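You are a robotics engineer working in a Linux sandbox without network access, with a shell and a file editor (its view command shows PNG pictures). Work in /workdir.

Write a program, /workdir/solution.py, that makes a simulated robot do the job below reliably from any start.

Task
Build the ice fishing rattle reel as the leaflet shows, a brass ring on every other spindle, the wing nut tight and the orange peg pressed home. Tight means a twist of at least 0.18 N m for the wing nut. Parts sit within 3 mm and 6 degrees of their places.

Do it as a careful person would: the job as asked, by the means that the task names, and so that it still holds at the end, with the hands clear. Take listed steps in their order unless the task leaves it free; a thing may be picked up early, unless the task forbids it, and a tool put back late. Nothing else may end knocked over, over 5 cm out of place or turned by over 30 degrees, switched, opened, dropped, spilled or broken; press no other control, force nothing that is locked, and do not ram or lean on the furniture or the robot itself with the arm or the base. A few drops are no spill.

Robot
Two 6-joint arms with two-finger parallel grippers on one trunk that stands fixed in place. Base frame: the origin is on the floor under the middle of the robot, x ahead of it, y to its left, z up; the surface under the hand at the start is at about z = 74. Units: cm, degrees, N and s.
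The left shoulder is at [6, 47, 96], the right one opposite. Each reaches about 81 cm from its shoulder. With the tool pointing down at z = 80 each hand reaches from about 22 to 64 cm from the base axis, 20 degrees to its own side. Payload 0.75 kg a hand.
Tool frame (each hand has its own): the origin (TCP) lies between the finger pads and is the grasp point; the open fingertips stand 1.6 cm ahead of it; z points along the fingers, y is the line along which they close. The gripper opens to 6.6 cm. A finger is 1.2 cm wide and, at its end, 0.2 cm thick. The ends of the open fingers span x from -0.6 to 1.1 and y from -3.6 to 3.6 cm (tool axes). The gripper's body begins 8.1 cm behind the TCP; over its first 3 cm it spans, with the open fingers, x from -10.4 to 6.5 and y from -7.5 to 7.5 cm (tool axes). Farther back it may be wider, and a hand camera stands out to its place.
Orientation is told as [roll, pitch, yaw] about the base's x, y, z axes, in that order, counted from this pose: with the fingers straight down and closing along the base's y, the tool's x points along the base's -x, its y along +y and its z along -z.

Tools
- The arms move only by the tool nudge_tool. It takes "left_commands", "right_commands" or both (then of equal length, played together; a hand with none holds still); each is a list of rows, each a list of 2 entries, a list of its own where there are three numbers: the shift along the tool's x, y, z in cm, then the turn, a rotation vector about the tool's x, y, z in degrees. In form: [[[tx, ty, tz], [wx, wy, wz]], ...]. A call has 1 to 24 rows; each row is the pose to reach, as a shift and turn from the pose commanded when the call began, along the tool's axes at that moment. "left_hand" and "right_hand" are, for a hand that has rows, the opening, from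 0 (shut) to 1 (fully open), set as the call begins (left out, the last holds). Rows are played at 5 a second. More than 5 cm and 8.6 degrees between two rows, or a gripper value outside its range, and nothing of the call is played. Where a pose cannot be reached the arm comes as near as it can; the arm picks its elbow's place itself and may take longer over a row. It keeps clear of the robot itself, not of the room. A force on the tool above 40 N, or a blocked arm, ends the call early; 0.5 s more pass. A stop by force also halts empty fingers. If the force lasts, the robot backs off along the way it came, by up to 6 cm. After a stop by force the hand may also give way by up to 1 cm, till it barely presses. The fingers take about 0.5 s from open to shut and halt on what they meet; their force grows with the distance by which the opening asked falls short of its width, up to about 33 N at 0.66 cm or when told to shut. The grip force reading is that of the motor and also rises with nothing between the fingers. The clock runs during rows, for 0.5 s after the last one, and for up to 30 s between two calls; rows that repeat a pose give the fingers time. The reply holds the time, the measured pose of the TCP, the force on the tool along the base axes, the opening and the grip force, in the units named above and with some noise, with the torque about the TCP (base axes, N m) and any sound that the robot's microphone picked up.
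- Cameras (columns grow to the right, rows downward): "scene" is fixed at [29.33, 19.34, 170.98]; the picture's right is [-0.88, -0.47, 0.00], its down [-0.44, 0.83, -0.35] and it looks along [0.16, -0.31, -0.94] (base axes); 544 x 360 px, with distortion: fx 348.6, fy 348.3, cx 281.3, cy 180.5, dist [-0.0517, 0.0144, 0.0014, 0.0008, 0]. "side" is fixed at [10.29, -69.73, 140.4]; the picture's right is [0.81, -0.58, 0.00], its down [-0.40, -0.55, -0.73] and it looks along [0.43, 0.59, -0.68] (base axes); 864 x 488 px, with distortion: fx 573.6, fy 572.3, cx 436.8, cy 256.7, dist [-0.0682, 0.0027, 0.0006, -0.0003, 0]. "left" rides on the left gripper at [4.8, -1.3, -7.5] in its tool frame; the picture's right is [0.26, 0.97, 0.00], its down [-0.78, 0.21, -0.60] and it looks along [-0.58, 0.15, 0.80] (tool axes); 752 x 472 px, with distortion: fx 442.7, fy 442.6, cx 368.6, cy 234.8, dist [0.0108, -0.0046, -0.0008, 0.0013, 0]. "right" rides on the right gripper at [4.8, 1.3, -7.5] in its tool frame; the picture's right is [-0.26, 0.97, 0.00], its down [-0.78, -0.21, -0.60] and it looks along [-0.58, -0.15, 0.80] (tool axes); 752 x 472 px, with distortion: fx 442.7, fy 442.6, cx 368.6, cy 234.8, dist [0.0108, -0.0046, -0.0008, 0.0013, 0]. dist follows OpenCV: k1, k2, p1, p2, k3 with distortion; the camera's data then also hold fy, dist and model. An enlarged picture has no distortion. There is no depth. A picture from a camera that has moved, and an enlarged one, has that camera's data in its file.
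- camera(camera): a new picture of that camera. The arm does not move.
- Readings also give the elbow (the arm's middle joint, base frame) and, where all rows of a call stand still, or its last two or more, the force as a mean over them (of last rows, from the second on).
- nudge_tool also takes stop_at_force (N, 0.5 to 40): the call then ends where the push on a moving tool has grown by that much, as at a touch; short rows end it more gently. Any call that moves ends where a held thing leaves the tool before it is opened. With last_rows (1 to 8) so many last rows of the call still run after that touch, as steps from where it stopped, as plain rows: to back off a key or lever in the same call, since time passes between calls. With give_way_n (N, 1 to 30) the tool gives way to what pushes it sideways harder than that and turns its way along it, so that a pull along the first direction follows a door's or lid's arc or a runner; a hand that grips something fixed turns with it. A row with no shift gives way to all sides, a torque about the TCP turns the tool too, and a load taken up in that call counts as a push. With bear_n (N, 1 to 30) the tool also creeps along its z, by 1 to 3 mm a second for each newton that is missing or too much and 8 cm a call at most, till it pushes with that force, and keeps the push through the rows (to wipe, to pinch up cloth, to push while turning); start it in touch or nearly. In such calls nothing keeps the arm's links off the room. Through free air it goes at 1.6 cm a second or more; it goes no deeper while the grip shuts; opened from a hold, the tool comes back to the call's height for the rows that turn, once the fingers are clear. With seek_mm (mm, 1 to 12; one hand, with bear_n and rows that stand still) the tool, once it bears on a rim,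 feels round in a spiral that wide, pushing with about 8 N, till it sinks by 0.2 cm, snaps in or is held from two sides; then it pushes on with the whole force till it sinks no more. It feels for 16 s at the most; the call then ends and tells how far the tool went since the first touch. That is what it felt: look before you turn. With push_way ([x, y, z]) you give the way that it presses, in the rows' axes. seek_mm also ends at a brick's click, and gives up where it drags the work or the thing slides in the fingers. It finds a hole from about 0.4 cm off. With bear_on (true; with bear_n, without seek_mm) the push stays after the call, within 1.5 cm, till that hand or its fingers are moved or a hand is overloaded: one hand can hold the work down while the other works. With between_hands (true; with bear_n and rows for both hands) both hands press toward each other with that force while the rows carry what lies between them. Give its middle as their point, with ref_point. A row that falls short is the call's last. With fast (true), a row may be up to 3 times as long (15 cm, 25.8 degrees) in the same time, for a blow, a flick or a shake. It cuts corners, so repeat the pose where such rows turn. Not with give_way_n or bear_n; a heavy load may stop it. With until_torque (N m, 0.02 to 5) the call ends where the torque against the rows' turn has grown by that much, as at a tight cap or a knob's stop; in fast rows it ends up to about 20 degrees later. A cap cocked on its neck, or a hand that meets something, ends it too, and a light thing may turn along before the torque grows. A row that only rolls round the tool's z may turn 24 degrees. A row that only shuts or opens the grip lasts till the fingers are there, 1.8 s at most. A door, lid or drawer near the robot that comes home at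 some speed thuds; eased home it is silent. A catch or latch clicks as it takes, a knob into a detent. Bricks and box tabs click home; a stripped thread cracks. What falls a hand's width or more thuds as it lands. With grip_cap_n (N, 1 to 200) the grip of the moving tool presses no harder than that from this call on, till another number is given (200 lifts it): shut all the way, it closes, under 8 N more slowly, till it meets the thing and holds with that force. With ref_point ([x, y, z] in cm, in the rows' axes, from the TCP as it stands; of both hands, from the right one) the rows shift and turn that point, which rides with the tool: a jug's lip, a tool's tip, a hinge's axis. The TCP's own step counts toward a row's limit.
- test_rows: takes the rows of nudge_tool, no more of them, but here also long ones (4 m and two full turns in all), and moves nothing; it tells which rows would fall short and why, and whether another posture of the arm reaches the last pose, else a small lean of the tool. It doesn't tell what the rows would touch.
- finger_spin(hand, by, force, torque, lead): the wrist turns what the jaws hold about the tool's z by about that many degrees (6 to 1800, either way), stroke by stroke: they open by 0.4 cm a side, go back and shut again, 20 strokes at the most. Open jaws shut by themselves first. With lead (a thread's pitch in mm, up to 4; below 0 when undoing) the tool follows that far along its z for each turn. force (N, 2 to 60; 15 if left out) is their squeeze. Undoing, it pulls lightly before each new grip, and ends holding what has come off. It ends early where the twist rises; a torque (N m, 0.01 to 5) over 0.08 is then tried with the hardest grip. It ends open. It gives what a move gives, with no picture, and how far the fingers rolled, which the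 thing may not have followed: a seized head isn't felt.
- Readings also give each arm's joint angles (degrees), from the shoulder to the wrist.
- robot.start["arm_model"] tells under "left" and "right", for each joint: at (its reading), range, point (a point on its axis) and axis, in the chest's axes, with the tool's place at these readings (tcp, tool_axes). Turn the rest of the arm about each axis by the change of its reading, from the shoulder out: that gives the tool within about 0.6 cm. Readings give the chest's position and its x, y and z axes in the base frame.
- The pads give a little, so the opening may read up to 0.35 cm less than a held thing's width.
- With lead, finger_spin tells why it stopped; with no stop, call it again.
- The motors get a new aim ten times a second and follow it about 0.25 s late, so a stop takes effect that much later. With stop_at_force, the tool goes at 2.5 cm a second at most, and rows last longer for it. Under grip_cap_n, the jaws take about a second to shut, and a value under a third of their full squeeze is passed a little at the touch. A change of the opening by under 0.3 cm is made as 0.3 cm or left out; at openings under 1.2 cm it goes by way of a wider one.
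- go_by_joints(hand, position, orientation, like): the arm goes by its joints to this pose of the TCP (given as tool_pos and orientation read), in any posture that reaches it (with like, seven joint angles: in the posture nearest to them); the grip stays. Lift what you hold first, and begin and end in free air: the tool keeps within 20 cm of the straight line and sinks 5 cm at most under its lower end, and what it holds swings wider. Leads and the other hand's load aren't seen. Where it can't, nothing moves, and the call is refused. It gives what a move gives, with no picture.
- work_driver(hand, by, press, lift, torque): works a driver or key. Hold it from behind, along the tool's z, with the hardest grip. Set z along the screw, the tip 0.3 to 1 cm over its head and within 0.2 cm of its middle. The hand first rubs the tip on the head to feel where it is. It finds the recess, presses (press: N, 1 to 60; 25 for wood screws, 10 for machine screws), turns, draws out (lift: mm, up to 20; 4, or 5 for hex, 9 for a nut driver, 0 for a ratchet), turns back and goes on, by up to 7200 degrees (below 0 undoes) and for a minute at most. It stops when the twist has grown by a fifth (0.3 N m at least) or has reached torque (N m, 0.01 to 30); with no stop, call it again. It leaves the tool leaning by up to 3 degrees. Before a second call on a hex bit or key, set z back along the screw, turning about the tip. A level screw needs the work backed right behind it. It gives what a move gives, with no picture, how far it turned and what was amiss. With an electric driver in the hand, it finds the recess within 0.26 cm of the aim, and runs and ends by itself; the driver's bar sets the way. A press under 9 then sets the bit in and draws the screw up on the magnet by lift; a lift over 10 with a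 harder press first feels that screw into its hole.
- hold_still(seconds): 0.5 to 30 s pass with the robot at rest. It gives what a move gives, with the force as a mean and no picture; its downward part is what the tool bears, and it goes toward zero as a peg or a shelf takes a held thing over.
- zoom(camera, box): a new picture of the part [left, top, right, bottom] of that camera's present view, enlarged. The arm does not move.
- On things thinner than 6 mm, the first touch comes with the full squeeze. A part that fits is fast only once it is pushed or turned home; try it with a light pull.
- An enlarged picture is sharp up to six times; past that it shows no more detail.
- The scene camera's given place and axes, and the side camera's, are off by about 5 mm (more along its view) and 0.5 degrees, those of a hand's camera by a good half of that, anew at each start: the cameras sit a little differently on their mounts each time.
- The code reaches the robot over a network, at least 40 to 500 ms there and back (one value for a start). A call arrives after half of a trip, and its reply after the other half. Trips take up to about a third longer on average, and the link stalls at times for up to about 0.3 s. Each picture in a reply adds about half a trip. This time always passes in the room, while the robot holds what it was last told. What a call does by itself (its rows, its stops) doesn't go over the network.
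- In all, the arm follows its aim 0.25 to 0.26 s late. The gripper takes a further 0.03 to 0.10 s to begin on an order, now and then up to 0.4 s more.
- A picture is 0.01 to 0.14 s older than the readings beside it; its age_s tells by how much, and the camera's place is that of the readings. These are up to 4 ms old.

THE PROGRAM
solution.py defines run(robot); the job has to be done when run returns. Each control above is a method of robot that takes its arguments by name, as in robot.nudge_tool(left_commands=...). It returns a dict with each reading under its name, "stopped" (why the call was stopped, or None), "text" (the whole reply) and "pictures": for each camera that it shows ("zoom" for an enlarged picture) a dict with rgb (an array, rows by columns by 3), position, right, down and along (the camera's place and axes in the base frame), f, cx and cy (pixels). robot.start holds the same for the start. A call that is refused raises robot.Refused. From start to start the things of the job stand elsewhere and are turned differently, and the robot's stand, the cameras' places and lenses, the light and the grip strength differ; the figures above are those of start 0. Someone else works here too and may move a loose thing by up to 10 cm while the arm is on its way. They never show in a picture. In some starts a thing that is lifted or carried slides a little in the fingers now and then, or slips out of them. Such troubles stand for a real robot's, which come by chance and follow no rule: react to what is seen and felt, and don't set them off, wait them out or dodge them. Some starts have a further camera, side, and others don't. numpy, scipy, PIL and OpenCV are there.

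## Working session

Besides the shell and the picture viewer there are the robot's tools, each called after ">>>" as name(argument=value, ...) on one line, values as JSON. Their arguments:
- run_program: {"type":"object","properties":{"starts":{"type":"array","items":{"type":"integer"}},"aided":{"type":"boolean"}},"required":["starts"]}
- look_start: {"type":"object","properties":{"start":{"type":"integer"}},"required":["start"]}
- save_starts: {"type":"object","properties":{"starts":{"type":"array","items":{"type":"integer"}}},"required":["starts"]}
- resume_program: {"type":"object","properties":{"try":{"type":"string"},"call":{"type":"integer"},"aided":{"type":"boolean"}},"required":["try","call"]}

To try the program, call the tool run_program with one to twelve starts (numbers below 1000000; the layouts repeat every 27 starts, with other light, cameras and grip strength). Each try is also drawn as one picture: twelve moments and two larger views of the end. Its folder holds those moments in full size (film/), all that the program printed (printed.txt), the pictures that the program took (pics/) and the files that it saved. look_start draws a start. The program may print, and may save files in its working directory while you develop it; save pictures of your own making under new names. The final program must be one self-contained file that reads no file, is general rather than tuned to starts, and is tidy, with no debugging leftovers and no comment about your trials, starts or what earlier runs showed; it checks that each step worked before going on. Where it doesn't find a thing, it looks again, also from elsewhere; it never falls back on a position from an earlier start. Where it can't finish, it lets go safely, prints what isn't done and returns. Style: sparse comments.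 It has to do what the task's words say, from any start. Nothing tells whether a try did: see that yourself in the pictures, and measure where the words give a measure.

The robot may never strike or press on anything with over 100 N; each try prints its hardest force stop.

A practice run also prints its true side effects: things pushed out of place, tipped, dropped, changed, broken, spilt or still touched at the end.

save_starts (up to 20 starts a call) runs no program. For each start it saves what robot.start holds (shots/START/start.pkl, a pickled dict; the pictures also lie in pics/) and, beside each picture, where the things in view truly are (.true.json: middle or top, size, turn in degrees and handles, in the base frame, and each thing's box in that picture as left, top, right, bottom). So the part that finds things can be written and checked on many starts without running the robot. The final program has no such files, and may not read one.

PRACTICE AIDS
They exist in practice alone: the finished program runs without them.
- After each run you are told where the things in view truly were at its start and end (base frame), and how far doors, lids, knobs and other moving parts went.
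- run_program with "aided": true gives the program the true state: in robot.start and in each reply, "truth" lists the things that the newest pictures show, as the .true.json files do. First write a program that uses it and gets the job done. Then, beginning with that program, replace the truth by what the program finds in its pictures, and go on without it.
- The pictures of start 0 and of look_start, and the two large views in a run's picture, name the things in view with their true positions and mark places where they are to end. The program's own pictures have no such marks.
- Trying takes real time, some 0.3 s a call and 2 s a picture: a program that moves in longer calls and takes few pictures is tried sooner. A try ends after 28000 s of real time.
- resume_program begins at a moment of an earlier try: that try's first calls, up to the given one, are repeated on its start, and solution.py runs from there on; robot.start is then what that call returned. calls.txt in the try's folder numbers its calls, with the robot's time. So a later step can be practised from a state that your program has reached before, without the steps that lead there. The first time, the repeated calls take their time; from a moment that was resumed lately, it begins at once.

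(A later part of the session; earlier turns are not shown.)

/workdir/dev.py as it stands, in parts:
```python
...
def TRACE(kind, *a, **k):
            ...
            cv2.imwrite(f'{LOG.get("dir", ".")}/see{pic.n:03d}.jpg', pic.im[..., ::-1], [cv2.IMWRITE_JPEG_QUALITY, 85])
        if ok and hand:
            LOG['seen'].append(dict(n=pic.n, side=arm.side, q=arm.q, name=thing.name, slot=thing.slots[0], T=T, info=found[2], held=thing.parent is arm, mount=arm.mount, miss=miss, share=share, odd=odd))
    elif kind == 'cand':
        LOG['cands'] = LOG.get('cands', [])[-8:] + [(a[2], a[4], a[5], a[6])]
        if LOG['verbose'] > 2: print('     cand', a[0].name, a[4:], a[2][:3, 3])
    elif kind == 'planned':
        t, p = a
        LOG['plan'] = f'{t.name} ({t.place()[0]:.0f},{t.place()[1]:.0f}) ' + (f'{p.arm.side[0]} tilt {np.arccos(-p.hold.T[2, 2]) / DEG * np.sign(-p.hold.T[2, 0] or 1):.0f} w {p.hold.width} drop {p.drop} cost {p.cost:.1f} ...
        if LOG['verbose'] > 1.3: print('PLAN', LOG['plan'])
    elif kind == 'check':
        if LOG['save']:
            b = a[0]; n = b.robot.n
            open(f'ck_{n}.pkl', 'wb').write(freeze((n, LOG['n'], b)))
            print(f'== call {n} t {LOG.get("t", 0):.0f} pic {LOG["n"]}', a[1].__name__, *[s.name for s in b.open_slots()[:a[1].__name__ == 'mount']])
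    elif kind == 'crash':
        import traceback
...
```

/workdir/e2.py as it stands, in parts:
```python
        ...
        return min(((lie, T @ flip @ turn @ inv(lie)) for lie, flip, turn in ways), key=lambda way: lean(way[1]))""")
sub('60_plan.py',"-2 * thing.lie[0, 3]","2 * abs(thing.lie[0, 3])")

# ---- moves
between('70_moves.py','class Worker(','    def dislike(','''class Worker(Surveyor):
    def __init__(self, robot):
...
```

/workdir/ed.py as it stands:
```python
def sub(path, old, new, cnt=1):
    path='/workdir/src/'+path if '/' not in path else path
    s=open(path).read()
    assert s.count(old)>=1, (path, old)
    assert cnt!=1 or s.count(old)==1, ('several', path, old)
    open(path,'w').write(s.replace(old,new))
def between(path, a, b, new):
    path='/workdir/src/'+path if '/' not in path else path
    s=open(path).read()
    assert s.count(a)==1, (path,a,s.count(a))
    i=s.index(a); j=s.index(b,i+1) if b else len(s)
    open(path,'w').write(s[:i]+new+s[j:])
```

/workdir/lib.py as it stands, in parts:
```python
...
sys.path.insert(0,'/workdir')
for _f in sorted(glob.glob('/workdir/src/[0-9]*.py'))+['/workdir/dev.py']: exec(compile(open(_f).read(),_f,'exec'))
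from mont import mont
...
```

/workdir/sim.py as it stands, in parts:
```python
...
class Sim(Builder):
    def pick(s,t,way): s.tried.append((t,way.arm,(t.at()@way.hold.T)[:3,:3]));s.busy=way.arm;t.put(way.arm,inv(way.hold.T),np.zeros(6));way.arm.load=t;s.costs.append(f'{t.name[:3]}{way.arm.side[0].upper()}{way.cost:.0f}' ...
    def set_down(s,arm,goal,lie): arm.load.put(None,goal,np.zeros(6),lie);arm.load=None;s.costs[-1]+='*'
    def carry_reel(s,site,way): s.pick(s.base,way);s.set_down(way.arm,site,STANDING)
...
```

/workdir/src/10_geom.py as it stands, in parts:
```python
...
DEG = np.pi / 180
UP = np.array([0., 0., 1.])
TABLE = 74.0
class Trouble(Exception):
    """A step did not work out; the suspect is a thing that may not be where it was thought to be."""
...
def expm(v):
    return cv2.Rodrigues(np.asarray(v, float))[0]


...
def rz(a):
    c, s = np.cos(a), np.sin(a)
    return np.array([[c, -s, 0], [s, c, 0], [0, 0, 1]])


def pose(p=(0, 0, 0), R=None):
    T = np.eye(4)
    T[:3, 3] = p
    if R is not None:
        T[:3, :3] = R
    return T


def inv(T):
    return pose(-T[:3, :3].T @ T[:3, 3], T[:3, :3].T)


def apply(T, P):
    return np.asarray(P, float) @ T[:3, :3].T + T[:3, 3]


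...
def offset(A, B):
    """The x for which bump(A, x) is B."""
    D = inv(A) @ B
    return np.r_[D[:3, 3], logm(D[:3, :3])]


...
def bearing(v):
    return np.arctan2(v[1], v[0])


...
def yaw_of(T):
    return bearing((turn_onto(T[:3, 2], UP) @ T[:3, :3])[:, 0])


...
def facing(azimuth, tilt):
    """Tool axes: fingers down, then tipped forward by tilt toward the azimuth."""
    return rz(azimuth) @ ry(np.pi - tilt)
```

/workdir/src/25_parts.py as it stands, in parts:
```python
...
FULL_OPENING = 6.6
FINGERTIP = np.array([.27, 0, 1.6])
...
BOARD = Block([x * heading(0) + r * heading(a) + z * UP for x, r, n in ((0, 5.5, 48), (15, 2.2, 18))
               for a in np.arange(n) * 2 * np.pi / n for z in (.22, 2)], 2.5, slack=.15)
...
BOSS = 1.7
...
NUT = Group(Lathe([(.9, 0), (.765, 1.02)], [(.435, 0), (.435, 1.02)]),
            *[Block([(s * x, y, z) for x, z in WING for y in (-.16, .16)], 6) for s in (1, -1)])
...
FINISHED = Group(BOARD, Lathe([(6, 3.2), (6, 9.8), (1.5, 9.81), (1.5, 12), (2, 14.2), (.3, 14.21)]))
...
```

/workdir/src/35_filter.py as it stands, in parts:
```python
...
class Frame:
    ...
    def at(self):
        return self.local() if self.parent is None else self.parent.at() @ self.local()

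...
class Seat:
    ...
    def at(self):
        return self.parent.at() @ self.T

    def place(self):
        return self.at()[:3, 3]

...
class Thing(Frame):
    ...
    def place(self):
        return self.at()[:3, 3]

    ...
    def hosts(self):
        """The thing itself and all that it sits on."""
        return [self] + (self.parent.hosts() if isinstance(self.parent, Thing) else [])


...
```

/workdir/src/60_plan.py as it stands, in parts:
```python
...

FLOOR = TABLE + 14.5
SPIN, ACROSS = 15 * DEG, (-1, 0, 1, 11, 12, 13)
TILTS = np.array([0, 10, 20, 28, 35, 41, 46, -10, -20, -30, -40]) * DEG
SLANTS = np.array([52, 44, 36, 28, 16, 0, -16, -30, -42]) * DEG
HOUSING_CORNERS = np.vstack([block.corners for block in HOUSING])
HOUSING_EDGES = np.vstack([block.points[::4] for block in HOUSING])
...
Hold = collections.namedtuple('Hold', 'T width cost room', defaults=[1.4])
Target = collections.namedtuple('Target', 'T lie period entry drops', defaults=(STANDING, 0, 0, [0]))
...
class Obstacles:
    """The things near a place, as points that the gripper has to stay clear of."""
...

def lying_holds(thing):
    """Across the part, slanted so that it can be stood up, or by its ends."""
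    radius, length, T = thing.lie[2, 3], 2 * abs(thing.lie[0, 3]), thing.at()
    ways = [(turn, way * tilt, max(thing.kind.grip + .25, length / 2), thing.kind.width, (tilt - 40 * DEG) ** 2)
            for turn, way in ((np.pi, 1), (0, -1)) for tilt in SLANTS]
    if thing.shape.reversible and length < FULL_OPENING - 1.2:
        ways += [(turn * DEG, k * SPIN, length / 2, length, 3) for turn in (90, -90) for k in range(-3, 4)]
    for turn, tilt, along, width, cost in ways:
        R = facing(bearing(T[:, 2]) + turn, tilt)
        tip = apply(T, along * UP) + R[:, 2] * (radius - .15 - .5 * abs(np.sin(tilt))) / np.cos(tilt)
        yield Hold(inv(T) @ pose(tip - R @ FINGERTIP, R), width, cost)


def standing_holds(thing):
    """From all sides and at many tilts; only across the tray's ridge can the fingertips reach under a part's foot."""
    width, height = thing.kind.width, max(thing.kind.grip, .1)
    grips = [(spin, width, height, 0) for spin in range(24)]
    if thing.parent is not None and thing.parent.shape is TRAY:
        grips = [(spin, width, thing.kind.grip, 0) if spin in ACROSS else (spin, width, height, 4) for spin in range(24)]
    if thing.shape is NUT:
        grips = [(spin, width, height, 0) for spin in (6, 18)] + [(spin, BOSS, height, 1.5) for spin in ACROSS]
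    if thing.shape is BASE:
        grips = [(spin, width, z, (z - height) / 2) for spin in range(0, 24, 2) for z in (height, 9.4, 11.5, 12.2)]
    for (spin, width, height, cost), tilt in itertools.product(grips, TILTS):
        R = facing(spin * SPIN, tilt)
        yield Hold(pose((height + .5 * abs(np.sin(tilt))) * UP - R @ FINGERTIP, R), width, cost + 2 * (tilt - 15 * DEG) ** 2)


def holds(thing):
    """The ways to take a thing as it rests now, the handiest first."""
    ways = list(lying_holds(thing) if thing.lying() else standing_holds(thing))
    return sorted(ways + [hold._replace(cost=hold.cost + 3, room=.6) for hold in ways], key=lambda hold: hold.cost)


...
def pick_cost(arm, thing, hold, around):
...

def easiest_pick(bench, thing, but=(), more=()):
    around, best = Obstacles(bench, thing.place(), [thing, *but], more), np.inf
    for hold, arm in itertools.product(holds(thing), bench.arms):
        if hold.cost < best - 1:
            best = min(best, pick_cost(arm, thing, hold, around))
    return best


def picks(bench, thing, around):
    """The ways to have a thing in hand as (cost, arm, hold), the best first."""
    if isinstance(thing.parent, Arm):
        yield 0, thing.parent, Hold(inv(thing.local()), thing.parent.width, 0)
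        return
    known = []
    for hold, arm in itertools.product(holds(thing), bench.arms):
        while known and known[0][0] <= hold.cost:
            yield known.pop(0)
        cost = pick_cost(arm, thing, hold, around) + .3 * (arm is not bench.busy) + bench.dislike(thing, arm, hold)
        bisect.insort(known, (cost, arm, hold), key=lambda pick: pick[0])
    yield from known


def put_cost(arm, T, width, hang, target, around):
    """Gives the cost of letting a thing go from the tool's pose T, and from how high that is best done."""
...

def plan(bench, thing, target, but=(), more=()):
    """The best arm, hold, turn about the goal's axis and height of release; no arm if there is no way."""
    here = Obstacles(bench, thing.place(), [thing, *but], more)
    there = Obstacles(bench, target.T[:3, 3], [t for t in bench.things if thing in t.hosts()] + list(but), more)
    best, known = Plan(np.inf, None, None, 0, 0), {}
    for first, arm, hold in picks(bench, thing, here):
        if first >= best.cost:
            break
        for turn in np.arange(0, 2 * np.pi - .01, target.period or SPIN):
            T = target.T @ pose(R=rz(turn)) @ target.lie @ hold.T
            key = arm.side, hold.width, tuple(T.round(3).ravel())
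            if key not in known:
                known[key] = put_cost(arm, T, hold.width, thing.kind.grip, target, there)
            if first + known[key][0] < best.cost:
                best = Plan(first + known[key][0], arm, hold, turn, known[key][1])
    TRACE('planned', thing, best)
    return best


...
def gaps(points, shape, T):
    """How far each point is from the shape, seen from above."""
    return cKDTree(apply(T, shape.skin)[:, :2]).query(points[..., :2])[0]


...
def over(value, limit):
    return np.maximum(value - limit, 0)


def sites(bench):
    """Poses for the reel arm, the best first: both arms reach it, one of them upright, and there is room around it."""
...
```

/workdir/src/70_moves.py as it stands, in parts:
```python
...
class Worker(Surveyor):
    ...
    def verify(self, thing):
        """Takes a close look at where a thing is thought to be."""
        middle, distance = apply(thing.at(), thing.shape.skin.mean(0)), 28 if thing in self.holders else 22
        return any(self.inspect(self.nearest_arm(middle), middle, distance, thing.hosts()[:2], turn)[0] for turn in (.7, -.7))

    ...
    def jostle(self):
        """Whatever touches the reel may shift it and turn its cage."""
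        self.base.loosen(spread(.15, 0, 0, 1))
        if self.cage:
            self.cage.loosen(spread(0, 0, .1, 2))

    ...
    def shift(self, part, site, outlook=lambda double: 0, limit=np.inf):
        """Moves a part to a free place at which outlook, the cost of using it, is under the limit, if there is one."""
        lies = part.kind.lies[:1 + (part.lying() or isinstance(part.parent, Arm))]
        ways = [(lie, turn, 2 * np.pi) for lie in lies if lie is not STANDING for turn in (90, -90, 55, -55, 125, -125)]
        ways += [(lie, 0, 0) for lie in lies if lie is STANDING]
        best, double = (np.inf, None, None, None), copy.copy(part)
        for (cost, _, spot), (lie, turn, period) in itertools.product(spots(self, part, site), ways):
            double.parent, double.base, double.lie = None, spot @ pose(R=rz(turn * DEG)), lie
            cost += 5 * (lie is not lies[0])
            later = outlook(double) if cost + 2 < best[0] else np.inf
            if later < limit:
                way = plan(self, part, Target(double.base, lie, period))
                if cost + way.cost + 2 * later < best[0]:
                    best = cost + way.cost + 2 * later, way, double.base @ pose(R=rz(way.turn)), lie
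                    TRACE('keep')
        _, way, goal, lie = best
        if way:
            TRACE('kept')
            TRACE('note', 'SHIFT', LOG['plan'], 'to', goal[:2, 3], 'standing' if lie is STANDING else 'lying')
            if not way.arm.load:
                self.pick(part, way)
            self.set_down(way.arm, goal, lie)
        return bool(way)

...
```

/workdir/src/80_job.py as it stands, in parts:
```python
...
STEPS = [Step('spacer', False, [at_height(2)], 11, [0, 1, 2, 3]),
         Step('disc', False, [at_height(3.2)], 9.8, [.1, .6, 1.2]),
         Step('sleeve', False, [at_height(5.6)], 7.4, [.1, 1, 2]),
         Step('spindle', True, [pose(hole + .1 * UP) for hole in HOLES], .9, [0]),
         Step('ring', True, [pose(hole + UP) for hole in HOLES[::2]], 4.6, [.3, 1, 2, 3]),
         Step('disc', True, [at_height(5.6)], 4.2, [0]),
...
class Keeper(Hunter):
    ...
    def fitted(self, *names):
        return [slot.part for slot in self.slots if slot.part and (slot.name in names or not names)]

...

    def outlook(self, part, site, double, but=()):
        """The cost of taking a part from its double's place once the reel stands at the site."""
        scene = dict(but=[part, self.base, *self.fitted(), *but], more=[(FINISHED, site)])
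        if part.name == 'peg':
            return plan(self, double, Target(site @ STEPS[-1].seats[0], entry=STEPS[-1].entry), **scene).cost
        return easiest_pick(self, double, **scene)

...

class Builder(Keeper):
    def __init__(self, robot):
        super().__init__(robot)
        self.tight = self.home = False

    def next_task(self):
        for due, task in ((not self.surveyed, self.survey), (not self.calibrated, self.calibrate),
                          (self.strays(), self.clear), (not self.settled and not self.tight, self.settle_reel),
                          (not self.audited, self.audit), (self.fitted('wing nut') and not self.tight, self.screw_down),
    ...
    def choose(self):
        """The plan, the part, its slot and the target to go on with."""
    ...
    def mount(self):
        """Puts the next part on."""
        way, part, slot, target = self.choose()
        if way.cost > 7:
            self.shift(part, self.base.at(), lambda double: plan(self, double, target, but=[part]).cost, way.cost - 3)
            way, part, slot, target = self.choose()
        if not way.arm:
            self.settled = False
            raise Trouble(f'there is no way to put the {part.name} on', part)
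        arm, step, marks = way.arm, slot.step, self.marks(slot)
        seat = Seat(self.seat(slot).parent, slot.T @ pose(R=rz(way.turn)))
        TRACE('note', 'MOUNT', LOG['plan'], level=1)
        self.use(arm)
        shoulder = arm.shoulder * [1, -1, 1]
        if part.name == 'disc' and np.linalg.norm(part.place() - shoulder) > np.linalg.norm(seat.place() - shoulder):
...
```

```bash
cd /workdir && cat > /tmp/e.py <<'EOF'
from ed import *
between('60_plan.py','def lying_holds(','def standing_holds(','''def lying_holds(thing):
    """Across the part, slanted so that it can be stood up and rolled for more reach, or by its ends."""
    radius, length, T = thing.lie[2, 3], 2 * abs(thing.lie[0, 3]), thing.at()
    ways = [(turn, way * tilt, roll, max(thing.kind.grip + .25, length / 2), thing.kind.width, (tilt - 40 * DEG) ** 2 + 14 * roll ** 2)
            for turn, way in ((np.pi, 1), (0, -1)) for tilt in SLANTS for roll in ROLLS if abs(roll) + abs(tilt) / 4 < 27 * DEG]
    if thing.shape is not NUT and length < FULL_OPENING - 1.2:
        ways += [(turn * DEG, k * SPIN, 0, length / 2, length, 4) for turn in (90, -90) for k in range(-3, 4)]
    for turn, tilt, roll, along, width, cost in ways:
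        R = expm(roll * T[:3, 2]) @ facing(bearing(T[:, 2]) + turn, tilt)
        depth = radius - .15 - .5 * abs(R[2, 0]) - (width / 2 + .4) * abs(R[2, 1])
        yield Hold(inv(T) @ pose(apply(T, along * UP) - R[:, 2] * depth / R[2, 2] - R @ FINGERTIP, R), width, cost)


''')
sub('60_plan.py',"HOUSING_CORNERS =","ROLLS = np.array([0, 12, -12, 22, -22]) * DEG\nHOUSING_CORNERS =")
between('60_plan.py','def easiest_pick(','def picks(','''def easiest_pick(bench, thing, but=(), more=(), arms=None):
    around, best = Obstacles(bench, thing.place(), [thing, *but], more), np.inf
    for hold, arm in itertools.product(holds(thing), bench.arms if arms is None else arms):
        if hold.cost < best - 1:
            best = min(best, pick_cost(arm, thing, hold, around))
    return best


''')
sub('60_plan.py','def plan(bench','''def easiest_puts(bench, thing, target, but=(), more=()):
    """For each arm, the least cost of putting a thing in its place from one of its handiest holds."""
    around = Obstacles(bench, target.T[:3, 3], [thing, *but], more)
    poses = [(target.T @ pose(R=rz(k * SPIN)) @ hold.T, hold.width) for hold in holds(thing)[:4] for k in range(24)]
    return {arm: min(put_cost(arm, T, width, thing.kind.grip, target, around)[0] for T, width in poses) for arm in bench.arms}


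def prospects(bench, thing, target, but=(), more=()):
    """Gives the cost of putting a thing in its place from where a double of it lies, if need be by way of the bench."""
    arms = [arm for arm, cost in easiest_puts(bench, thing, target, but, more).items() if cost < 4]

    def prospect(double):
        direct = plan(bench, double, target, [thing, *but], more).cost
        return direct if direct < DETOUR else min(direct, DETOUR + easiest_pick(bench, double, [thing, *but], more, arms))
    return prospect


def plan(bench''')
sub('60_plan.py',"FLOOR = TABLE + 14.5\n","FLOOR = TABLE + 14.5\nDETOUR = 7\n")
between('80_job.py','    def outlook(self','class Builder(','''    def outlook(self, part, site):
        """Gives the cost of using a part from where a double of it lies, once the reel stands at the site."""
        scene = dict(but=[part, self.base, *self.fitted()], more=[(FINISHED, site)])
        if part.name == 'peg':
            return prospects(self, part, Target(site @ STEPS[-1].seats[0], entry=STEPS[-1].entry), **scene)
        return functools.partial(easiest_pick, self, **scene)

    def choose_site(self):
        """Where to build the reel: what cannot be moved stays within reach, and an arm can bring the peg."""
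        spare, peg = [t for t in self.spare() if self.base not in t.hosts()], self.parts['peg'][0]
        stuck = functools.cache(lambda t: t.parent is not None or easiest_pick(self, t, spare) == np.inf)
        movable = [t for t in spare if not stuck(t)]
        but = [self.base, *self.fitted(), *spare]
        ease = functools.cache(lambda t, *arms: easiest_pick(self, t, but, arms=arms or None))
        best, tried = (np.inf, self.base.at()), []
        for cost, site in sites(self):
            if cost + 1 > best[0] or len(tried) > 80:
                break
            if any(np.linalg.norm(offset(site, other) * [1, 1, 0, 0, 0, 9]) < 2 for other in tried):
                continue
            tried.append(site)
            more = [(FINISHED, site)]
            if peg in spare:
                puts = easiest_puts(self, peg, Target(site @ STEPS[-1].seats[0], entry=STEPS[-1].entry), but, more)
                cost += min(put + min(ease(peg, arm) / 2, DETOUR) for arm, put in puts.items())
            for t in spare:
                if cost < best[0] and stuck(t) and ease(t) < np.inf and gaps(t.place(), FINISHED, site) < 14:
                    cost += .5 * over(easiest_pick(self, t, but, more), ease(t))
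            if cost < best[0] and (self.stands_at(site) or plan(self, self.base, Target(site, period=2 * np.pi), movable).arm):
                best = cost, site
        TRACE('note', 'SITE', best[1][:2, 3], round(yaw_of(best[1]) / DEG), 'from', self.base.place()[:2], round(yaw_of(self.base.at()) / DEG), 'cost %.1f' % best[0], 'tried', len(tried))
        return best[1], movable

    def stands_at(self, site):
        return np.abs(offset(site, self.base.at())).max() < .05

    def settle_reel(self):
        site, movable = self.choose_site()
        stays = self.stands_at(site)
        for part in movable:
            gap = gaps(apply(part.at(), part.shape.skin), FINISHED, site).min()
            if gap < 12:
                outlook = self.outlook(part, site)
                if gap < 1.2 and not stays or outlook(part) > easiest_pick(self, part) + 3 + DETOUR * (part.name == 'peg'):
                    self.shift(part, site, lambda double: min(outlook(double), 30))
        if not stays:
            way = plan(self, self.base, Target(site, period=2 * np.pi))
            others = [apply(t.at(), t.shape.skin) for t in self.things if self.base not in t.hosts()]
            if not way.arm or gaps(np.vstack(others), BOARD, site).min() < .6:
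                raise Trouble('the reel arm cannot be moved')
            self.carry_reel(site, way)
            self.jostle()
            if not self.verify(self.base):
                raise Trouble('the reel arm is not where it was put', self.base)
        self.settled, self.audited = True, False


''')
sub('80_job.py','''        if way.cost > 7:
            self.shift(part, self.base.at(), lambda double: plan(self, double, target, but=[part]).cost, way.cost - 3)
            way, part, slot, target = self.choose()
''','''        if way.cost > DETOUR and self.shift(part, self.base.at(), prospects(self, part, target), way.cost - 3):
            return
''')
sub('/workdir/dev.py',"w {p.hold.width} drop","w {p.hold.width:.1f}+{p.hold.room} hc {p.hold.cost:.1f} drop")
sub('/workdir/sim.py',"+('b' if way.hold.width==BOSS else ''))","+('b' if way.hold.width==BOSS else '')+('n' if way.hold.room<1 else '')+('s' if way.hold.cost-3*(way.hold.room<1)>3.9 else ''))")
EOF
PYTHONPATH=/workdir python /tmp/e.py && (timeout 570 python sim.py 31 290 27 28 29 30 32 33 34 35 36 37 38 > /tmp/s1.txt 2>&1 & timeout 570 python sim.py 295 282 283 284 285 286 287 288 289 291 292 293 294 > /tmp/s2.txt 2>&1; wait; cat /tmp/s1.txt /tmp/s2.txt | grep -v "SHIFT [^p]" | cut -c1-200 | sed 's/spi[LR][012] //g; s/rin[LR][012] //g')
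```

```text
4 SITE [ 36. -15.] -108 from [56.36 20.61] -123 cost 11.9 tried 46
SHIFT peg (61,-16) r tilt -120 w 1.6+1.4 hc 2.1 drop 0 cost 4.5 to [ 48. -40.] lying
     [69. 44.] rinR0* reeL1* spaR2 disL2 sleL1 disL1 wasR3 colL4 winL1 pegR5* pegR1 t 99
20 SITE [37.27  5.  ] 15 from [44.02 15.48] -90 cost 7.5 tried 8
SHIFT peg (37,8) l tilt -74 w 1.6+1.4 hc 0.2 drop 0 cost 1.1 to [47.27 42.  ] lying
     [52. 61.] pegL1* spaR0* rinR1* reeL1* spaR2 disL1 sleL0 disL0 wasR3 colR3 winL1 pegL1 t 59
0 SITE [32.  6.] -37 from [47.46 -3.86] -82 cost 4.4 tried 1
     [49. 59.] sleL0* reeR0* spaL2 disL1 sleL0 disL1 wasR3 colR3 winR0 pegR1 t 11
1 SITE [27.64  3.  ] -13 from [36.91 13.33] -88 cost 7.4 tried 62
SHIFT peg (49,1) l tilt 120 w 1.6+1.4 hc 2.1 drop 0 cost 3.1 to [44.64 26.  ] lying
     [49. 54.] reeL1* spaL1 disL1 sleL1 rinR3 disL0 wasR5 colR5s winR0 pegL3* pegL1 t 66
2 SITE [41.82 -8.  ] 103 from [55.17 -5.06] 133 cost 4.0 tried 3
SHIFT peg (32,-3) l tilt 106 w 1.6+1.4 hc 1.0 drop 0 cost 1.6 to [47.82 40.  ] lying
     [66. 53.] pegL2* reeR1* spaL1 disL1 sleR1 disL1 wasR3 colR3 winL1 pegL1 t 51
3 SITE [27.82  9.  ] -87 from [35.4  13.67] -87 cost 2.5 tried 5
     [44. 60.] reeL0* spaL1 disL1 sleL0 spiR3 disL0 wasL3 colR5 winR1 pegR1 t 16
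5 SITE [31.45  7.  ] -43 from [45.56 13.31] -43 cost 4.3 tried 1
     [47. 60.] winR0* reeL0* spaL2 disL1 sleL0 rinR3 disL0 wasR3 colR3 winR1 pegR2 t 13
6 SITE [38.07  8.34] -94 from [38.07  8.34] -94 cost 2.0 tried 1
SHIFT peg (50,-37) r tilt 74 w 1.6+1.4 hc 0.2 drop 0 cost 0.3 to [ 48.45 -38.  ] lying
     [50. 64.] spaR1 disL1 sleL0 disL0 wasR4 colR4 winR2 pegR0* pegR1 t 19
7 SITE [36.  5.] -66 from [44.85 17.  ] -66 cost 2.5 tried 1
SHIFT peg (30,-26) r tilt -90 w 1.6+1.4 hc 0.5 drop 0 cost 0.7 to [ 47. -34.] lying
     [52. 60.] spaR2* reeL0* spaR2 disL1 sleL0 disL0 wasR5s colR6s winR0 pegR1* pegR1 t 44
8 SITE [37.  5.] -90 from [39.89 12.23] -90 cost 3.4 tried 5
SHIFT peg (43,-14) r tilt 90 w 1.6+1.4 hc 1.1 drop 0 cost 1.6 to [ 48. -38.] lying
     [52. 61.] reeL0* spaL2 disL0 sleL0 rinR3 disL0 wasR3 colR3 winL3b pegR2* pegR1 t 68
9 SITE [27.18 -1.  ] 3 from [48.87 14.32] -72 cost 5.7 tried 1
SHIFT peg (34,14) l tilt 90 w 1.6+1.4 hc 1.1 drop 0 cost 1.5 to [36.18 18.  ] lying
     [52. 51.] rinL0* reeL1* spaL2 disL1 sleL0 disL0 wasR3 colR3 winR0 pegL2* pegL1 t 56
10 SITE [27.09  0.  ] 2 from [44.35 11.34] 107 cost 4.9 tried 2
SHIFT peg (47,-21) r tilt 90 w 1.6+1.4 hc 0.5 drop 0 cost 1.4 to [ 45.09 -26.  ] lying
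     [52. 52.] reeL0* spaL2 disL1 sleL0 rinL3 disL0 wasR3 colR3 winL3b pegR1* pegR1 t 47
25 SITE [37.18 -5.  ] -31 from [39.98 -5.98] 89 cost 4.9 tried 34
     [61. 52.] sleL1* reeR1* spaR1 disL1 sleL0 disL0 wasR3 colR3 winL2b pegR3 t 27
12 SITE [28.  6.] -15 from [35.91 -6.13] 90 cost 5.0 tried 81
     [47. 57.] reeL1* spaR2 disL1 sleL0 disL0 wasR5s colR6 winR0 pegR1 t 57
13 SITE [28.55 -3.  ] -93 from [ 41.04 -10.18] -168 cost 3.1 tried 9
     [55. 49.] reeR0* spaR2 disL1 sleL0 rinR3 rinR3 disL0 wasR3 colR3 winR0 pegR2 t 18
14 SITE [39.36 -5.  ] -24 from [51.23 -5.56] 96 cost 6.5 tried 10
     [62. 54.] reeR1* spaR1 disL1 sleL1 disL0 wasR5 colR4 winL1 pegR3 t 18
15 SITE [41.45 -8.  ] -144 from [52.67 -0.17] -144 cost 7.6 tried 1
     [65. 53.] reeL1* spaL1 disL1 sleL0 disL1 wasR3 colR3 winR2b pegR2 t 12
16 SITE [27.82 -7.  ] 17 from [ 47.65 -11.8 ] 92 cost 5.6 tried 20
     [58. 46.] winL0* reeR1* spaL2 disL1 sleL0 rinL6* disL0 wasR3 colR3 winL0 pegR1 t 54
17 SITE [28.18  0.  ] -9 from [45.33  0.18] -9 cost 4.4 tried 1
     [52. 52.] rinL0* reeL0* spaL2 disL1 sleL0 disL0 wasR3 colR3 winR2b pegR1 t 15
18 SITE [27.09  7.  ] -23 from [47.67  1.32] 97 cost 5.0 tried 1
SHIFT peg (36,-15) r tilt 74 w 1.6+1.4 hc 0.2 drop 0 cost 0.5 to [ 42.09 -24.  ] lying
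     [45. 58.] reeL1* spaL2 disL1 sleL0 spiR3 disL0 wasR3 colR3 winL3b pegR1* pegR1 t 42
19 SITE [37.64  5.  ] -102 from [52.43 -0.11] -177 cost 3.8 tried 10
     [53. 61.] sleL1* reeL1* spaL2 disL0 sleL0 rinL3 rinR3 disL0 wasL3 colL5 winL1 pegR5 t 23
21 SITE [37.73 -5.  ] -100 from [48.25  3.62] -175 cost 4.3 tried 3
     [61. 53.] winR1* reeR1* spaR2 disL1 sleL0 disL0 wasR6s colR6s winR0 pegR1 t 19
22 SITE [44.18 -9.  ] 121 from [ 58.77 -13.17] 121 cost 4.6 tried 11
     [68. 54.] reeR1* spaL2 disL0 sleL1 disL1 wasR3 colR3 winL3b pegR6 t 17
23 SITE [39.91  6.  ] -91 from [52.7  -2.47] 179 cost 6.8 tried 4
SHIFT peg (33,-23) r tilt -90 w 1.6+1.4 hc 0.5 drop 0 cost 1.0 to [ 44.91 -32.  ] lying
     [53. 63.] spaR1* reeR1* spaR1 disL1 sleL0 rinR4 disL0 wasR3 colR3 winL2b pegR1* pegR1 t 60
24 SITE [27.64  6.  ] 90 from [53.65  6.9 ] 180 cost 5.6 tried 1
     [46. 57.] rinL1* reeL1* spaL2 disL1 sleL0 disL0 wasR3 colR3 winR0 pegL1 t 18
```

```bash
cd /workdir && cat > /tmp/e.py <<'EOF'
from ed import *
sub('60_plan.py',"else (spin, width, height, 4) for","else (spin, width, height, 6) for")
sub('80_job.py',"cost += .5 * over(easiest_pick","cost += .8 * over(easiest_pick")
sub('70_moves.py','"""Moves a part to a free place at which outlook, the cost of using it, is under the limit, if there is one."""','"""Moves a part to a free place, if that and outlook, the cost of using it there, stay under the limit."""')
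sub('70_moves.py',"                if cost + way.cost + 2 * later < best[0]:","                if way.cost + later < limit and cost + way.cost + 2 * later < best[0]:")
sub('80_job.py',"prospects(self, part, target), way.cost - 3)","prospects(self, part, target), way.cost - 2)")
EOF
PYTHONPATH=/workdir python /tmp/e.py && ./mk.sh
```

```text
ok
```

>>> run_program(starts=[309,310,311,312,313,314])

```text
start 309: the program ran to its end; ended at 604 s after 242 calls; force stops 0; side effects: none; picture: runs/048_start309/film.png
truly, at the start (base frame, cm): reel arm middle [36.5, -1.0, 80.5], turned 90.0 degrees; nylon spacer middle [37.7, -19.8, 74.6], turned 123.0 degrees; reel disc middle [28.3, 24.0, 75.2], turned -160.0 degrees; reel disc middle [48.4, 25.1, 75.2], turned 155.0 degrees; hub sleeve middle [48.9, 13.1, 75.6], turned -166.0 degrees; cage spindle middle [46.4, -23.7, 78.5], turned -63.0 degrees; cage spindle middle [50.3, -21.7, 78.5], turned -63.0 degrees; cage spindle middle [48.2, -27.2, 78.5], turned -63.0 degrees; cage spindle middle [52.1, -25.2, 78.5], turned -63.0 degrees; cage spindle middle [50.1, -30.8, 78.5], turned -63.0 degrees; cage spindle middle [54.0, -28.8, 78.5], turned -63.0 degrees; rattle ring middle [50.5, -9.0, 74.6], turned -62.0 degrees; rattle ring middle [28.9, -34.7, 74.6], turned -108.0 degrees; rattle ring middle [47.7, -47.3, 74.6], turned 151.0 degrees; drag washer middle [26.9, -15.2, 76.2], turned -97.0 degrees; steel collar middle [26.3, -19.7, 76.2], turned -97.0 degrees
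truly, at the end (base frame, cm): reel arm middle [32.5, 0.0, 80.5], turned -11.0 degrees; nylon spacer middle [26.7, 1.2, 76.6], turned -57.0 degrees; reel disc middle [26.7, 1.2, 78.4], turned -162.0 degrees; reel disc middle [48.4, 25.1, 75.2], turned 155.0 degrees; hub sleeve middle [26.8, 1.2, 81.2], turned 154.0 degrees; cage spindle middle [27.6, 5.5, 80.5], turned -13.0 degrees; cage spindle middle [30.0, -1.7, 80.5], turned -11.0 degrees; cage spindle middle [30.9, 2.5, 80.5], turned -71.0 degrees; cage spindle middle [22.0, 0.1, 80.6], turned -85.0 degrees; cage spindle middle [23.4, 4.1, 80.5], turned -103.0 degrees; cage spindle middle [25.8, -3.1, 80.5], turned -28.0 degrees; rattle ring middle [30.8, 2.6, 78.8], turned -75.0 degrees; rattle ring middle [23.4, 4.0, 78.8], turned -149.0 degrees; rattle ring middle [25.7, -3.0, 78.8], turned -146.0 degrees; drag washer middle [26.9, -15.2, 76.2], turned -97.0 degrees; steel collar middle [26.3, -19.7, 76.2], turned -97.0 degrees
a spindle has left its place; looking again
Stopped: Singular matrix. Not done: spindle (1 to fit), disc (1 to fit), washer (1 to fit), collar (1 to fit), wing nut (1 to fit), peg (1 to fit), ti CRASH  File "solution.py", line 1793, in rummage
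    leads = self.leads(picture, arm, part, place) + leads[:2]
            ~~~~~~~~~~^^^^^^^^^^^^^^^^^^^^^^^^^^^
  File "solution.py", line 1755, in leads
    T, _, share = picture.fit(part.shape, T, T, S, cover)
                  ~~~~~~~~~~~^^^^^^^^^^^^^^^^^^^^^^^^^^^^
  File "solution.py", line 457, in fit
    prior, floor = np.linalg.inv(spread), self.floor()
                   ~~~~~~~~~~~~~^^^^^^^^
    ainv = _umath_linalg.inv(a, signature=signature)
    raise LinAlgError("Singular matrix")
numpy.linalg.LinAlgError: Singular matrix

Stopped: Singular matrix. Not done: spindle (1 to fit), disc (1 to fit), washer (1 to fit), collar (1 to fit), wing nut (1 to fit), peg (1 to fit), tightening the wing nut, pressing the peg home.
 t 603 calls 242 pics 51

start 310: the program ran to its end; ended at 758 s after 373 calls; force stops 0; side effects: none; picture: runs/048_start310/film.png
truly, at the start (base frame, cm): reel arm middle [35.1, -11.6, 80.5], turned -168.0 degrees; nylon spacer middle [38.6, 0.5, 74.6], turned -3.0 degrees; reel disc middle [40.4, 11.1, 75.2], turned 94.0 degrees; reel disc middle [53.1, 31.6, 75.2], turned 80.0 degrees; hub sleeve middle [38.2, 27.4, 75.6], turned -106.0 degrees; cage spindle middle [43.8, -32.0, 78.5], turned -58.0 degrees; cage spindle middle [47.5, -29.7, 78.5], turned -58.0 degrees; cage spindle middle [45.9, -35.4, 78.5], turned -58.0 degrees; cage spindle middle [49.6, -33.0, 78.5], turned -58.0 degrees; cage spindle middle [48.1, -38.8, 78.5], turned -58.0 degrees; cage spindle middle [51.8, -36.4, 78.5], turned -58.0 degrees; rattle ring middle [54.3, 2.2, 74.6], turned 120.0 degrees; rattle ring middle [61.6, -32.1, 74.6], turned 25.0 degrees; rattle ring middle [61.1, -10.7, 74.6], turned 157.0 degrees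; drag washer middle [35.8, -23.7, 76.2], turned -98.0 degrees; steel collar middle [35.2, -28.1, 76.2], turned -98.0 degrees
truly, at the end (base frame, cm): reel arm middle [35.3, -12.0, 80.5], turned -166.0 degrees; nylon spacer middle [41.0, -10.6, 76.6], turned -45.0 degrees; reel disc middle [41.0, -10.6, 78.4], turned 3.0 degrees; reel disc middle [41.0, -10.6, 84.0], turned -57.0 degrees; hub sleeve middle [41.0, -10.6, 81.2], turned 123.0 degrees; cage spindle middle [43.0, -6.7, 80.5], turned -7.0 degrees; cage spindle middle [43.5, -14.3, 80.5], turned 2.0 degrees; cage spindle middle [45.4, -10.4, 80.5], turned -53.0 degrees; cage spindle middle [36.7, -10.8, 80.5], turned -29.0 degrees; cage spindle middle [38.7, -6.9, 80.5], turned 18.0 degrees; cage spindle middle [39.1, -14.6, 80.5], turned -29.0 degrees; rattle ring middle [42.9, -6.8, 78.8], turned 92.0 degrees; rattle ring middle [36.8, -10.8, 78.8], turned 42.0 degrees; rattle ring middle [43.5, -14.2, 78.8], turned -126.0 degrees; drag washer middle [41.0, -10.6, 85.4], turned -121.0 degrees; steel collar middle [41.0, -10.6, 85.8], turned -119.0 degrees
  tight [0.08, 0.13, 0.21, 0.21, 0.23, 0.27, 0.26, 0.23, 0.13, 0.19, 0.29, 0.32, 0.38, 0.37]
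The rattle reel is built.  t 758 calls 373 pics 71

start 311: the program ran to its end; ended at 1288 s after 547 calls; force stops 0; side effects: none; picture: runs/048_start311/film.png
truly, at the start (base frame, cm): reel arm middle [50.3, 0.1, 80.5], turned 97.0 degrees; nylon spacer middle [32.6, 3.2, 74.6], turned -14.0 degrees; reel disc middle [30.6, 35.5, 75.2], turned 16.0 degrees; reel disc middle [51.9, 39.6, 75.2], turned 113.0 degrees; hub sleeve middle [27.1, 22.7, 75.6], turned 20.0 degrees; cage spindle middle [45.1, -17.9, 78.5], turned -91.0 degrees; cage spindle middle [49.5, -17.9, 78.5], turned -91.0 degrees; cage spindle middle [45.0, -21.9, 78.5], turned -91.0 degrees; cage spindle middle [49.4, -21.9, 78.5], turned -91.0 degrees; cage spindle middle [45.0, -25.9, 78.5], turned -91.0 degrees; cage spindle middle [49.4, -25.9, 78.5], turned -91.0 degrees; rattle ring middle [58.1, -16.5, 74.6], turned -55.0 degrees; rattle ring middle [29.2, -29.7, 74.6], turned -53.0 degrees; rattle ring middle [28.1, -8.4, 74.6], turned 58.0 degrees; drag washer middle [23.9, -14.5, 76.2], turned -69.0 degrees; steel collar middle [25.6, -18.7, 76.2], turned -69.0 degrees
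truly, at the end (base frame, cm): reel arm middle [44.4, -2.5, 80.5], turned 24.0 degrees; nylon spacer middle [39.0, -4.9, 76.6], turned -48.0 degrees; reel disc middle [39.0, -4.9, 78.4], turned -102.0 degrees; reel disc middle [39.0, -4.9, 84.0], turned 17.0 degrees; hub sleeve middle [39.1, -4.8, 81.2], turned 93.0 degrees; cage spindle middle [42.3, -7.9, 80.5], turned -21.0 degrees; cage spindle middle [38.1, -9.2, 80.5], turned -63.0 degrees; cage spindle middle [43.3, -3.6, 80.5], turned -103.0 degrees; cage spindle middle [34.8, -6.2, 80.5], turned -61.0 degrees; cage spindle middle [40.0, -0.6, 80.5], turned -41.0 degrees; cage spindle middle [35.8, -1.9, 80.5], turned -110.0 degrees; rattle ring middle [35.9, -2.0, 78.8], turned -69.0 degrees; rattle ring middle [38.1, -9.1, 78.8], turned -96.0 degrees; rattle ring middle [43.2, -3.6, 78.8], turned -2.0 degrees; drag washer middle [39.1, -4.9, 85.3], turned -43.0 degrees; steel collar middle [39.1, -4.9, 85.8], turned -158.0 degrees
  tight [0.08, 0.01, 0.16, 0.23, 0.22, 0.23, 0.2, 0.29, 0.27, 0.33, 0.31, 0.35, 0.35, 0.38, 0.45]
the reel has turned; looking again
the reel arm is not to be seen; looking again
The rattle reel is built.  t 1288 calls 547 pics 87

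start 312: the program ran to its end; ended at 836 s after 392 calls; force stops 0; side effects: none; picture: runs/048_start312/film.png
truly, at the start (base frame, cm): reel arm middle [47.9, -2.7, 80.5], turned -143.0 degrees; nylon spacer middle [65.6, 18.6, 74.6], turned 145.0 degrees; reel disc middle [32.9, 26.2, 75.2], turned 59.0 degrees; reel disc middle [52.5, 34.9, 75.2], turned -163.0 degrees; hub sleeve middle [55.4, 14.4, 75.6], turned 102.0 degrees; cage spindle middle [54.3, -18.2, 78.5], turned -107.0 degrees; cage spindle middle [58.5, -19.5, 78.5], turned -107.0 degrees; cage spindle middle [53.2, -22.1, 78.5], turned -107.0 degrees; cage spindle middle [57.4, -23.3, 78.5], turned -107.0 degrees; cage spindle middle [52.0, -25.9, 78.5], turned -107.0 degrees; cage spindle middle [56.2, -27.2, 78.5], turned -107.0 degrees; rattle ring middle [42.5, -28.4, 74.6], turned -132.0 degrees; rattle ring middle [31.5, -3.9, 74.6], turned 160.0 degrees; rattle ring middle [45.2, -21.6, 74.6], turned -116.0 degrees; drag washer middle [31.7, -22.1, 76.2], turned -91.0 degrees; steel collar middle [31.6, -26.6, 76.2], turned -91.0 degrees
truly, at the end (base frame, cm): reel arm middle [36.3, -10.7, 80.5], turned -141.0 degrees; nylon spacer middle [40.8, -7.0, 76.6], turned 113.0 degrees; reel disc middle [40.8, -7.0, 78.4], turned 128.0 degrees; reel disc middle [40.8, -7.0, 83.9], turned -172.0 degrees; hub sleeve middle [40.8, -7.1, 81.2], turned 110.0 degrees; cage spindle middle [43.5, -10.4, 80.5], turned -66.0 degrees; cage spindle middle [39.2, -11.1, 80.5], turned -85.0 degrees; cage spindle middle [45.2, -6.4, 80.5], turned -126.0 degrees; cage spindle middle [36.5, -7.6, 80.5], turned -83.0 degrees; cage spindle middle [42.5, -2.9, 80.5],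 turned -68.0 degrees; cage spindle middle [38.1, -3.5, 80.5], turned -141.0 degrees; rattle ring middle [36.5, -7.5, 78.8], turned -154.0 degrees; rattle ring middle [42.4, -2.9, 78.8], turned 140.0 degrees; rattle ring middle [43.4, -10.5, 78.8], turned -63.0 degrees; drag washer middle [40.8, -7.0, 85.3], turned -128.0 degrees; steel collar middle [40.8, -7.0, 85.8], turned -131.0 degrees
  tight [0.09, 0.09, 0.08, 0.1, 0.08, 0.12, 0.1, 0.11, 0.14, 0.12, 0.12, 0.14, 0.13, 0.13, 0.19, 0.18, 0.16, 0.18, 0.2, 0.19, 0.23, 0.19, 0.25, 0.23, 
The rattle reel is built.  t 836 calls 392 pics 73

start 313: the program ran to its end; ended at 635 s after 269 calls; force stops 0; side effects: none; picture: runs/048_start313/film.png
truly, at the start (base frame, cm): reel arm middle [46.9, -5.9, 80.5], turned 93.0 degrees; nylon spacer middle [26.7, 14.8, 74.6], turned -154.0 degrees; reel disc middle [41.7, 20.9, 75.2], turned -7.0 degrees; reel disc middle [59.6, 15.2, 75.2], turned 94.0 degrees; hub sleeve middle [26.0, 3.6, 75.6], turned -144.0 degrees; cage spindle middle [41.9, -23.4, 78.5], turned -68.0 degrees; cage spindle middle [45.9, -21.7, 78.5], turned -68.0 degrees; cage spindle middle [43.3, -27.1, 78.5], turned -68.0 degrees; cage spindle middle [47.4, -25.4, 78.5], turned -68.0 degrees; cage spindle middle [44.8, -30.8, 78.5], turned -68.0 degrees; cage spindle middle [48.9, -29.2, 78.5], turned -68.0 degrees; rattle ring middle [63.0, 4.0, 74.6], turned 72.0 degrees; rattle ring middle [61.0, -18.3, 74.6], turned -69.0 degrees; rattle ring middle [58.1, -12.0, 74.6], turned 49.0 degrees; drag washer middle [33.3, -18.3, 76.2], turned -103.0 degrees; steel collar middle [32.4, -22.7, 76.2], turned -103.0 degrees
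truly, at the end (base frame, cm): reel arm middle [32.1, -5.2, 80.5], turned 31.0 degrees; nylon spacer middle [27.1, -8.1, 76.6], turned -94.0 degrees; reel disc middle [27.1, -8.1, 78.4], turned -60.0 degrees; reel disc middle [59.6, 15.2, 75.2], turned 94.0 degrees; hub sleeve middle [27.1, -8.1, 81.2], turned -141.0 degrees; cage spindle middle [31.5, -8.1, 80.5], turned -74.0 degrees; cage spindle middle [24.9, -12.0, 80.5], turned -12.0 degrees; cage spindle middle [24.9, -4.4, 80.5], turned 1.0 degrees; cage spindle middle [29.3, -11.9, 80.5], turned -17.0 degrees; cage spindle middle [29.2, -4.3, 80.5], turned -27.0 degrees; cage spindle middle [22.0, -8.0, 80.6], turned -94.0 degrees; rattle ring middle [25.0, -12.0, 78.8], turned -18.0 degrees; rattle ring middle [31.6, -8.0, 78.8], turned 65.0 degrees; rattle ring middle [24.9, -4.4, 78.8], turned 124.0 degrees; drag washer middle [33.3, -18.3, 76.2], turned -103.0 degrees; steel collar middle [32.4, -22.7, 76.2], turned -103.0 degrees
the sleeve is not where it was; looking again
a spindle has left its place; looking again
Stopped: Singular matrix. Not done: spindle (1 to fit), disc (1 to fit), washer (1 to fit), collar (1 to fit), wing nut (1 to fit), peg (1 to fit), ti CRASH  File "solution.py", line 1793, in rummage
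    leads = self.leads(picture, arm, part, place) + leads[:2]
            ~~~~~~~~~~^^^^^^^^^^^^^^^^^^^^^^^^^^^
  File "solution.py", line 1755, in leads
    T, _, share = picture.fit(part.shape, T, T, S, cover)
                  ~~~~~~~~~~~^^^^^^^^^^^^^^^^^^^^^^^^^^^^
  File "solution.py", line 457, in fit
    prior, floor = np.linalg.inv(spread), self.floor()
                   ~~~~~~~~~~~~~^^^^^^^^
    ainv = _umath_linalg.inv(a, signature=signature)
    raise LinAlgError("Singular matrix")
numpy.linalg.LinAlgError: Singular matrix

Stopped: Singular matrix. Not done: spindle (1 to fit), disc (1 to fit), washer (1 to fit), collar (1 to fit), wing nut (1 to fit), peg (1 to fit), tightening the wing nut, pressing the peg home.
 t 635 calls 269 pics 57

start 314: the program ran to its end; ended at 792 s after 327 calls; force stops 0; side effects: none; picture: runs/048_start314/film.png
truly, at the start (base frame, cm): reel arm middle [51.3, -0.8, 80.5], turned -9.0 degrees; nylon spacer middle [36.1, 10.4, 74.6], turned 26.0 degrees; reel disc middle [32.6, 27.1, 75.2], turned 81.0 degrees; reel disc middle [58.2, 26.9, 75.2], turned 133.0 degrees; hub sleeve middle [59.2, 9.3, 75.6], turned -177.0 degrees; cage spindle middle [54.1, -19.1, 78.5], turned -67.0 degrees; cage spindle middle [58.1, -17.4, 78.5], turned -67.0 degrees; cage spindle middle [55.7, -22.8, 78.5], turned -67.0 degrees; cage spindle middle [59.7, -21.1, 78.5], turned -67.0 degrees; cage spindle middle [57.2, -26.5, 78.5], turned -67.0 degrees; cage spindle middle [61.3, -24.8, 78.5], turned -67.0 degrees; rattle ring middle [31.6, 0.7, 74.6], turned 149.0 degrees; rattle ring middle [35.3, -10.0, 74.6], turned -176.0 degrees; rattle ring middle [44.8, -16.4, 74.6], turned 81.0 degrees;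 drag washer middle [31.6, -16.5, 76.2], turned -99.0 degrees; steel collar middle [30.9, -20.9, 76.2], turned -99.0 degrees
truly, at the end (base frame, cm): reel arm middle [34.4, 0.2, 80.5], turned -7.0 degrees; nylon spacer middle [28.7, 0.9, 76.6], turned -39.0 degrees; reel disc middle [28.7, 0.9, 78.4], turned 113.0 degrees; reel disc middle [28.7, 0.9, 84.0], turned 113.0 degrees; hub sleeve middle [28.6, 0.9, 81.2], turned 130.0 degrees; cage spindle middle [33.1, 0.4, 80.5], turned 34.0 degrees; cage spindle middle [26.1, -2.6, 80.5], turned -16.0 degrees; cage spindle middle [27.0, 5.0, 80.5], turned 21.0 degrees; cage spindle middle [30.4, -3.1, 80.5], turned -39.0 degrees; cage spindle middle [31.3, 4.4, 80.5], turned -34.0 degrees; cage spindle middle [24.3, 1.4, 80.5], turned 77.0 degrees; rattle ring middle [31.4, 4.3, 78.8], turned 110.0 degrees; rattle ring middle [30.6, -3.1, 78.8], turned -151.0 degrees; rattle ring middle [24.3, 1.5, 78.8], turned 44.0 degrees; drag washer middle [28.6, 0.9, 85.4], turned -115.0 degrees; steel collar middle [28.6, 0.9, 85.8], turned -120.0 degrees
the left arm was stopped on its way; looking again
the wing nut slipped out of the fingers; looking again
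there is no way to put the wing nut on; looking again
Stopped: can't multiply sequence by non-int of type 'numpy.bool'. Not done: wing nut (1 to fit), peg (1 to fit), tightening the wing nut, pressing the CRASH in hunt
    if self.rummage(part, place, [seat for seat in seats if np.linalg.norm(seat.place() - place) < 13]):
       ~~~~~~~~~~~~^^^^^^^^^^^^^^^^^^^^^^^^^^^^^^^^^^^^^^^^^^^^^^^^^^^^^^^^^^^^^^^^^^^^^^^^^^^^^^^^^^^^
  File "solution.py", line 1791, in rummage
    if any(self.follow_up(picture, arm, part, *lead) for lead in leads):
       ~~~^^^^^^^^^^^^^^^^^^^^^^^^^^^^^^^^^^^^^^^^^^^^^^^^^^^^^^^^^^^^^
  File "solution.py", line 1791, in <genexpr>
    if any(self.follow_up(picture, arm, part, *lead) for lead in leads):
           ~~~~~~~~~~~~~~^^^^^^^^^^^^^^^^^^^^^^^^^^^
  File "solution.py", line 1772, in follow_up
    TRACE('note', '  FOUND', part.name, T[:3, 3], 'lean %.0f' % (lean(T) / DEG), 'lying' * part.lying())
                                                                                 ~~~~~~~~^~~~~~~~~~~~~~
TypeError: can't multiply sequence by non-int of type 'numpy.bool'

Stopped: can't multiply sequence by non-int of type 'numpy.bool'. Not done: wing nut (1 to fit), peg (1 to fit), tightening the wing nut, pressing the peg home.
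 t 792 calls 327 pics 80
```

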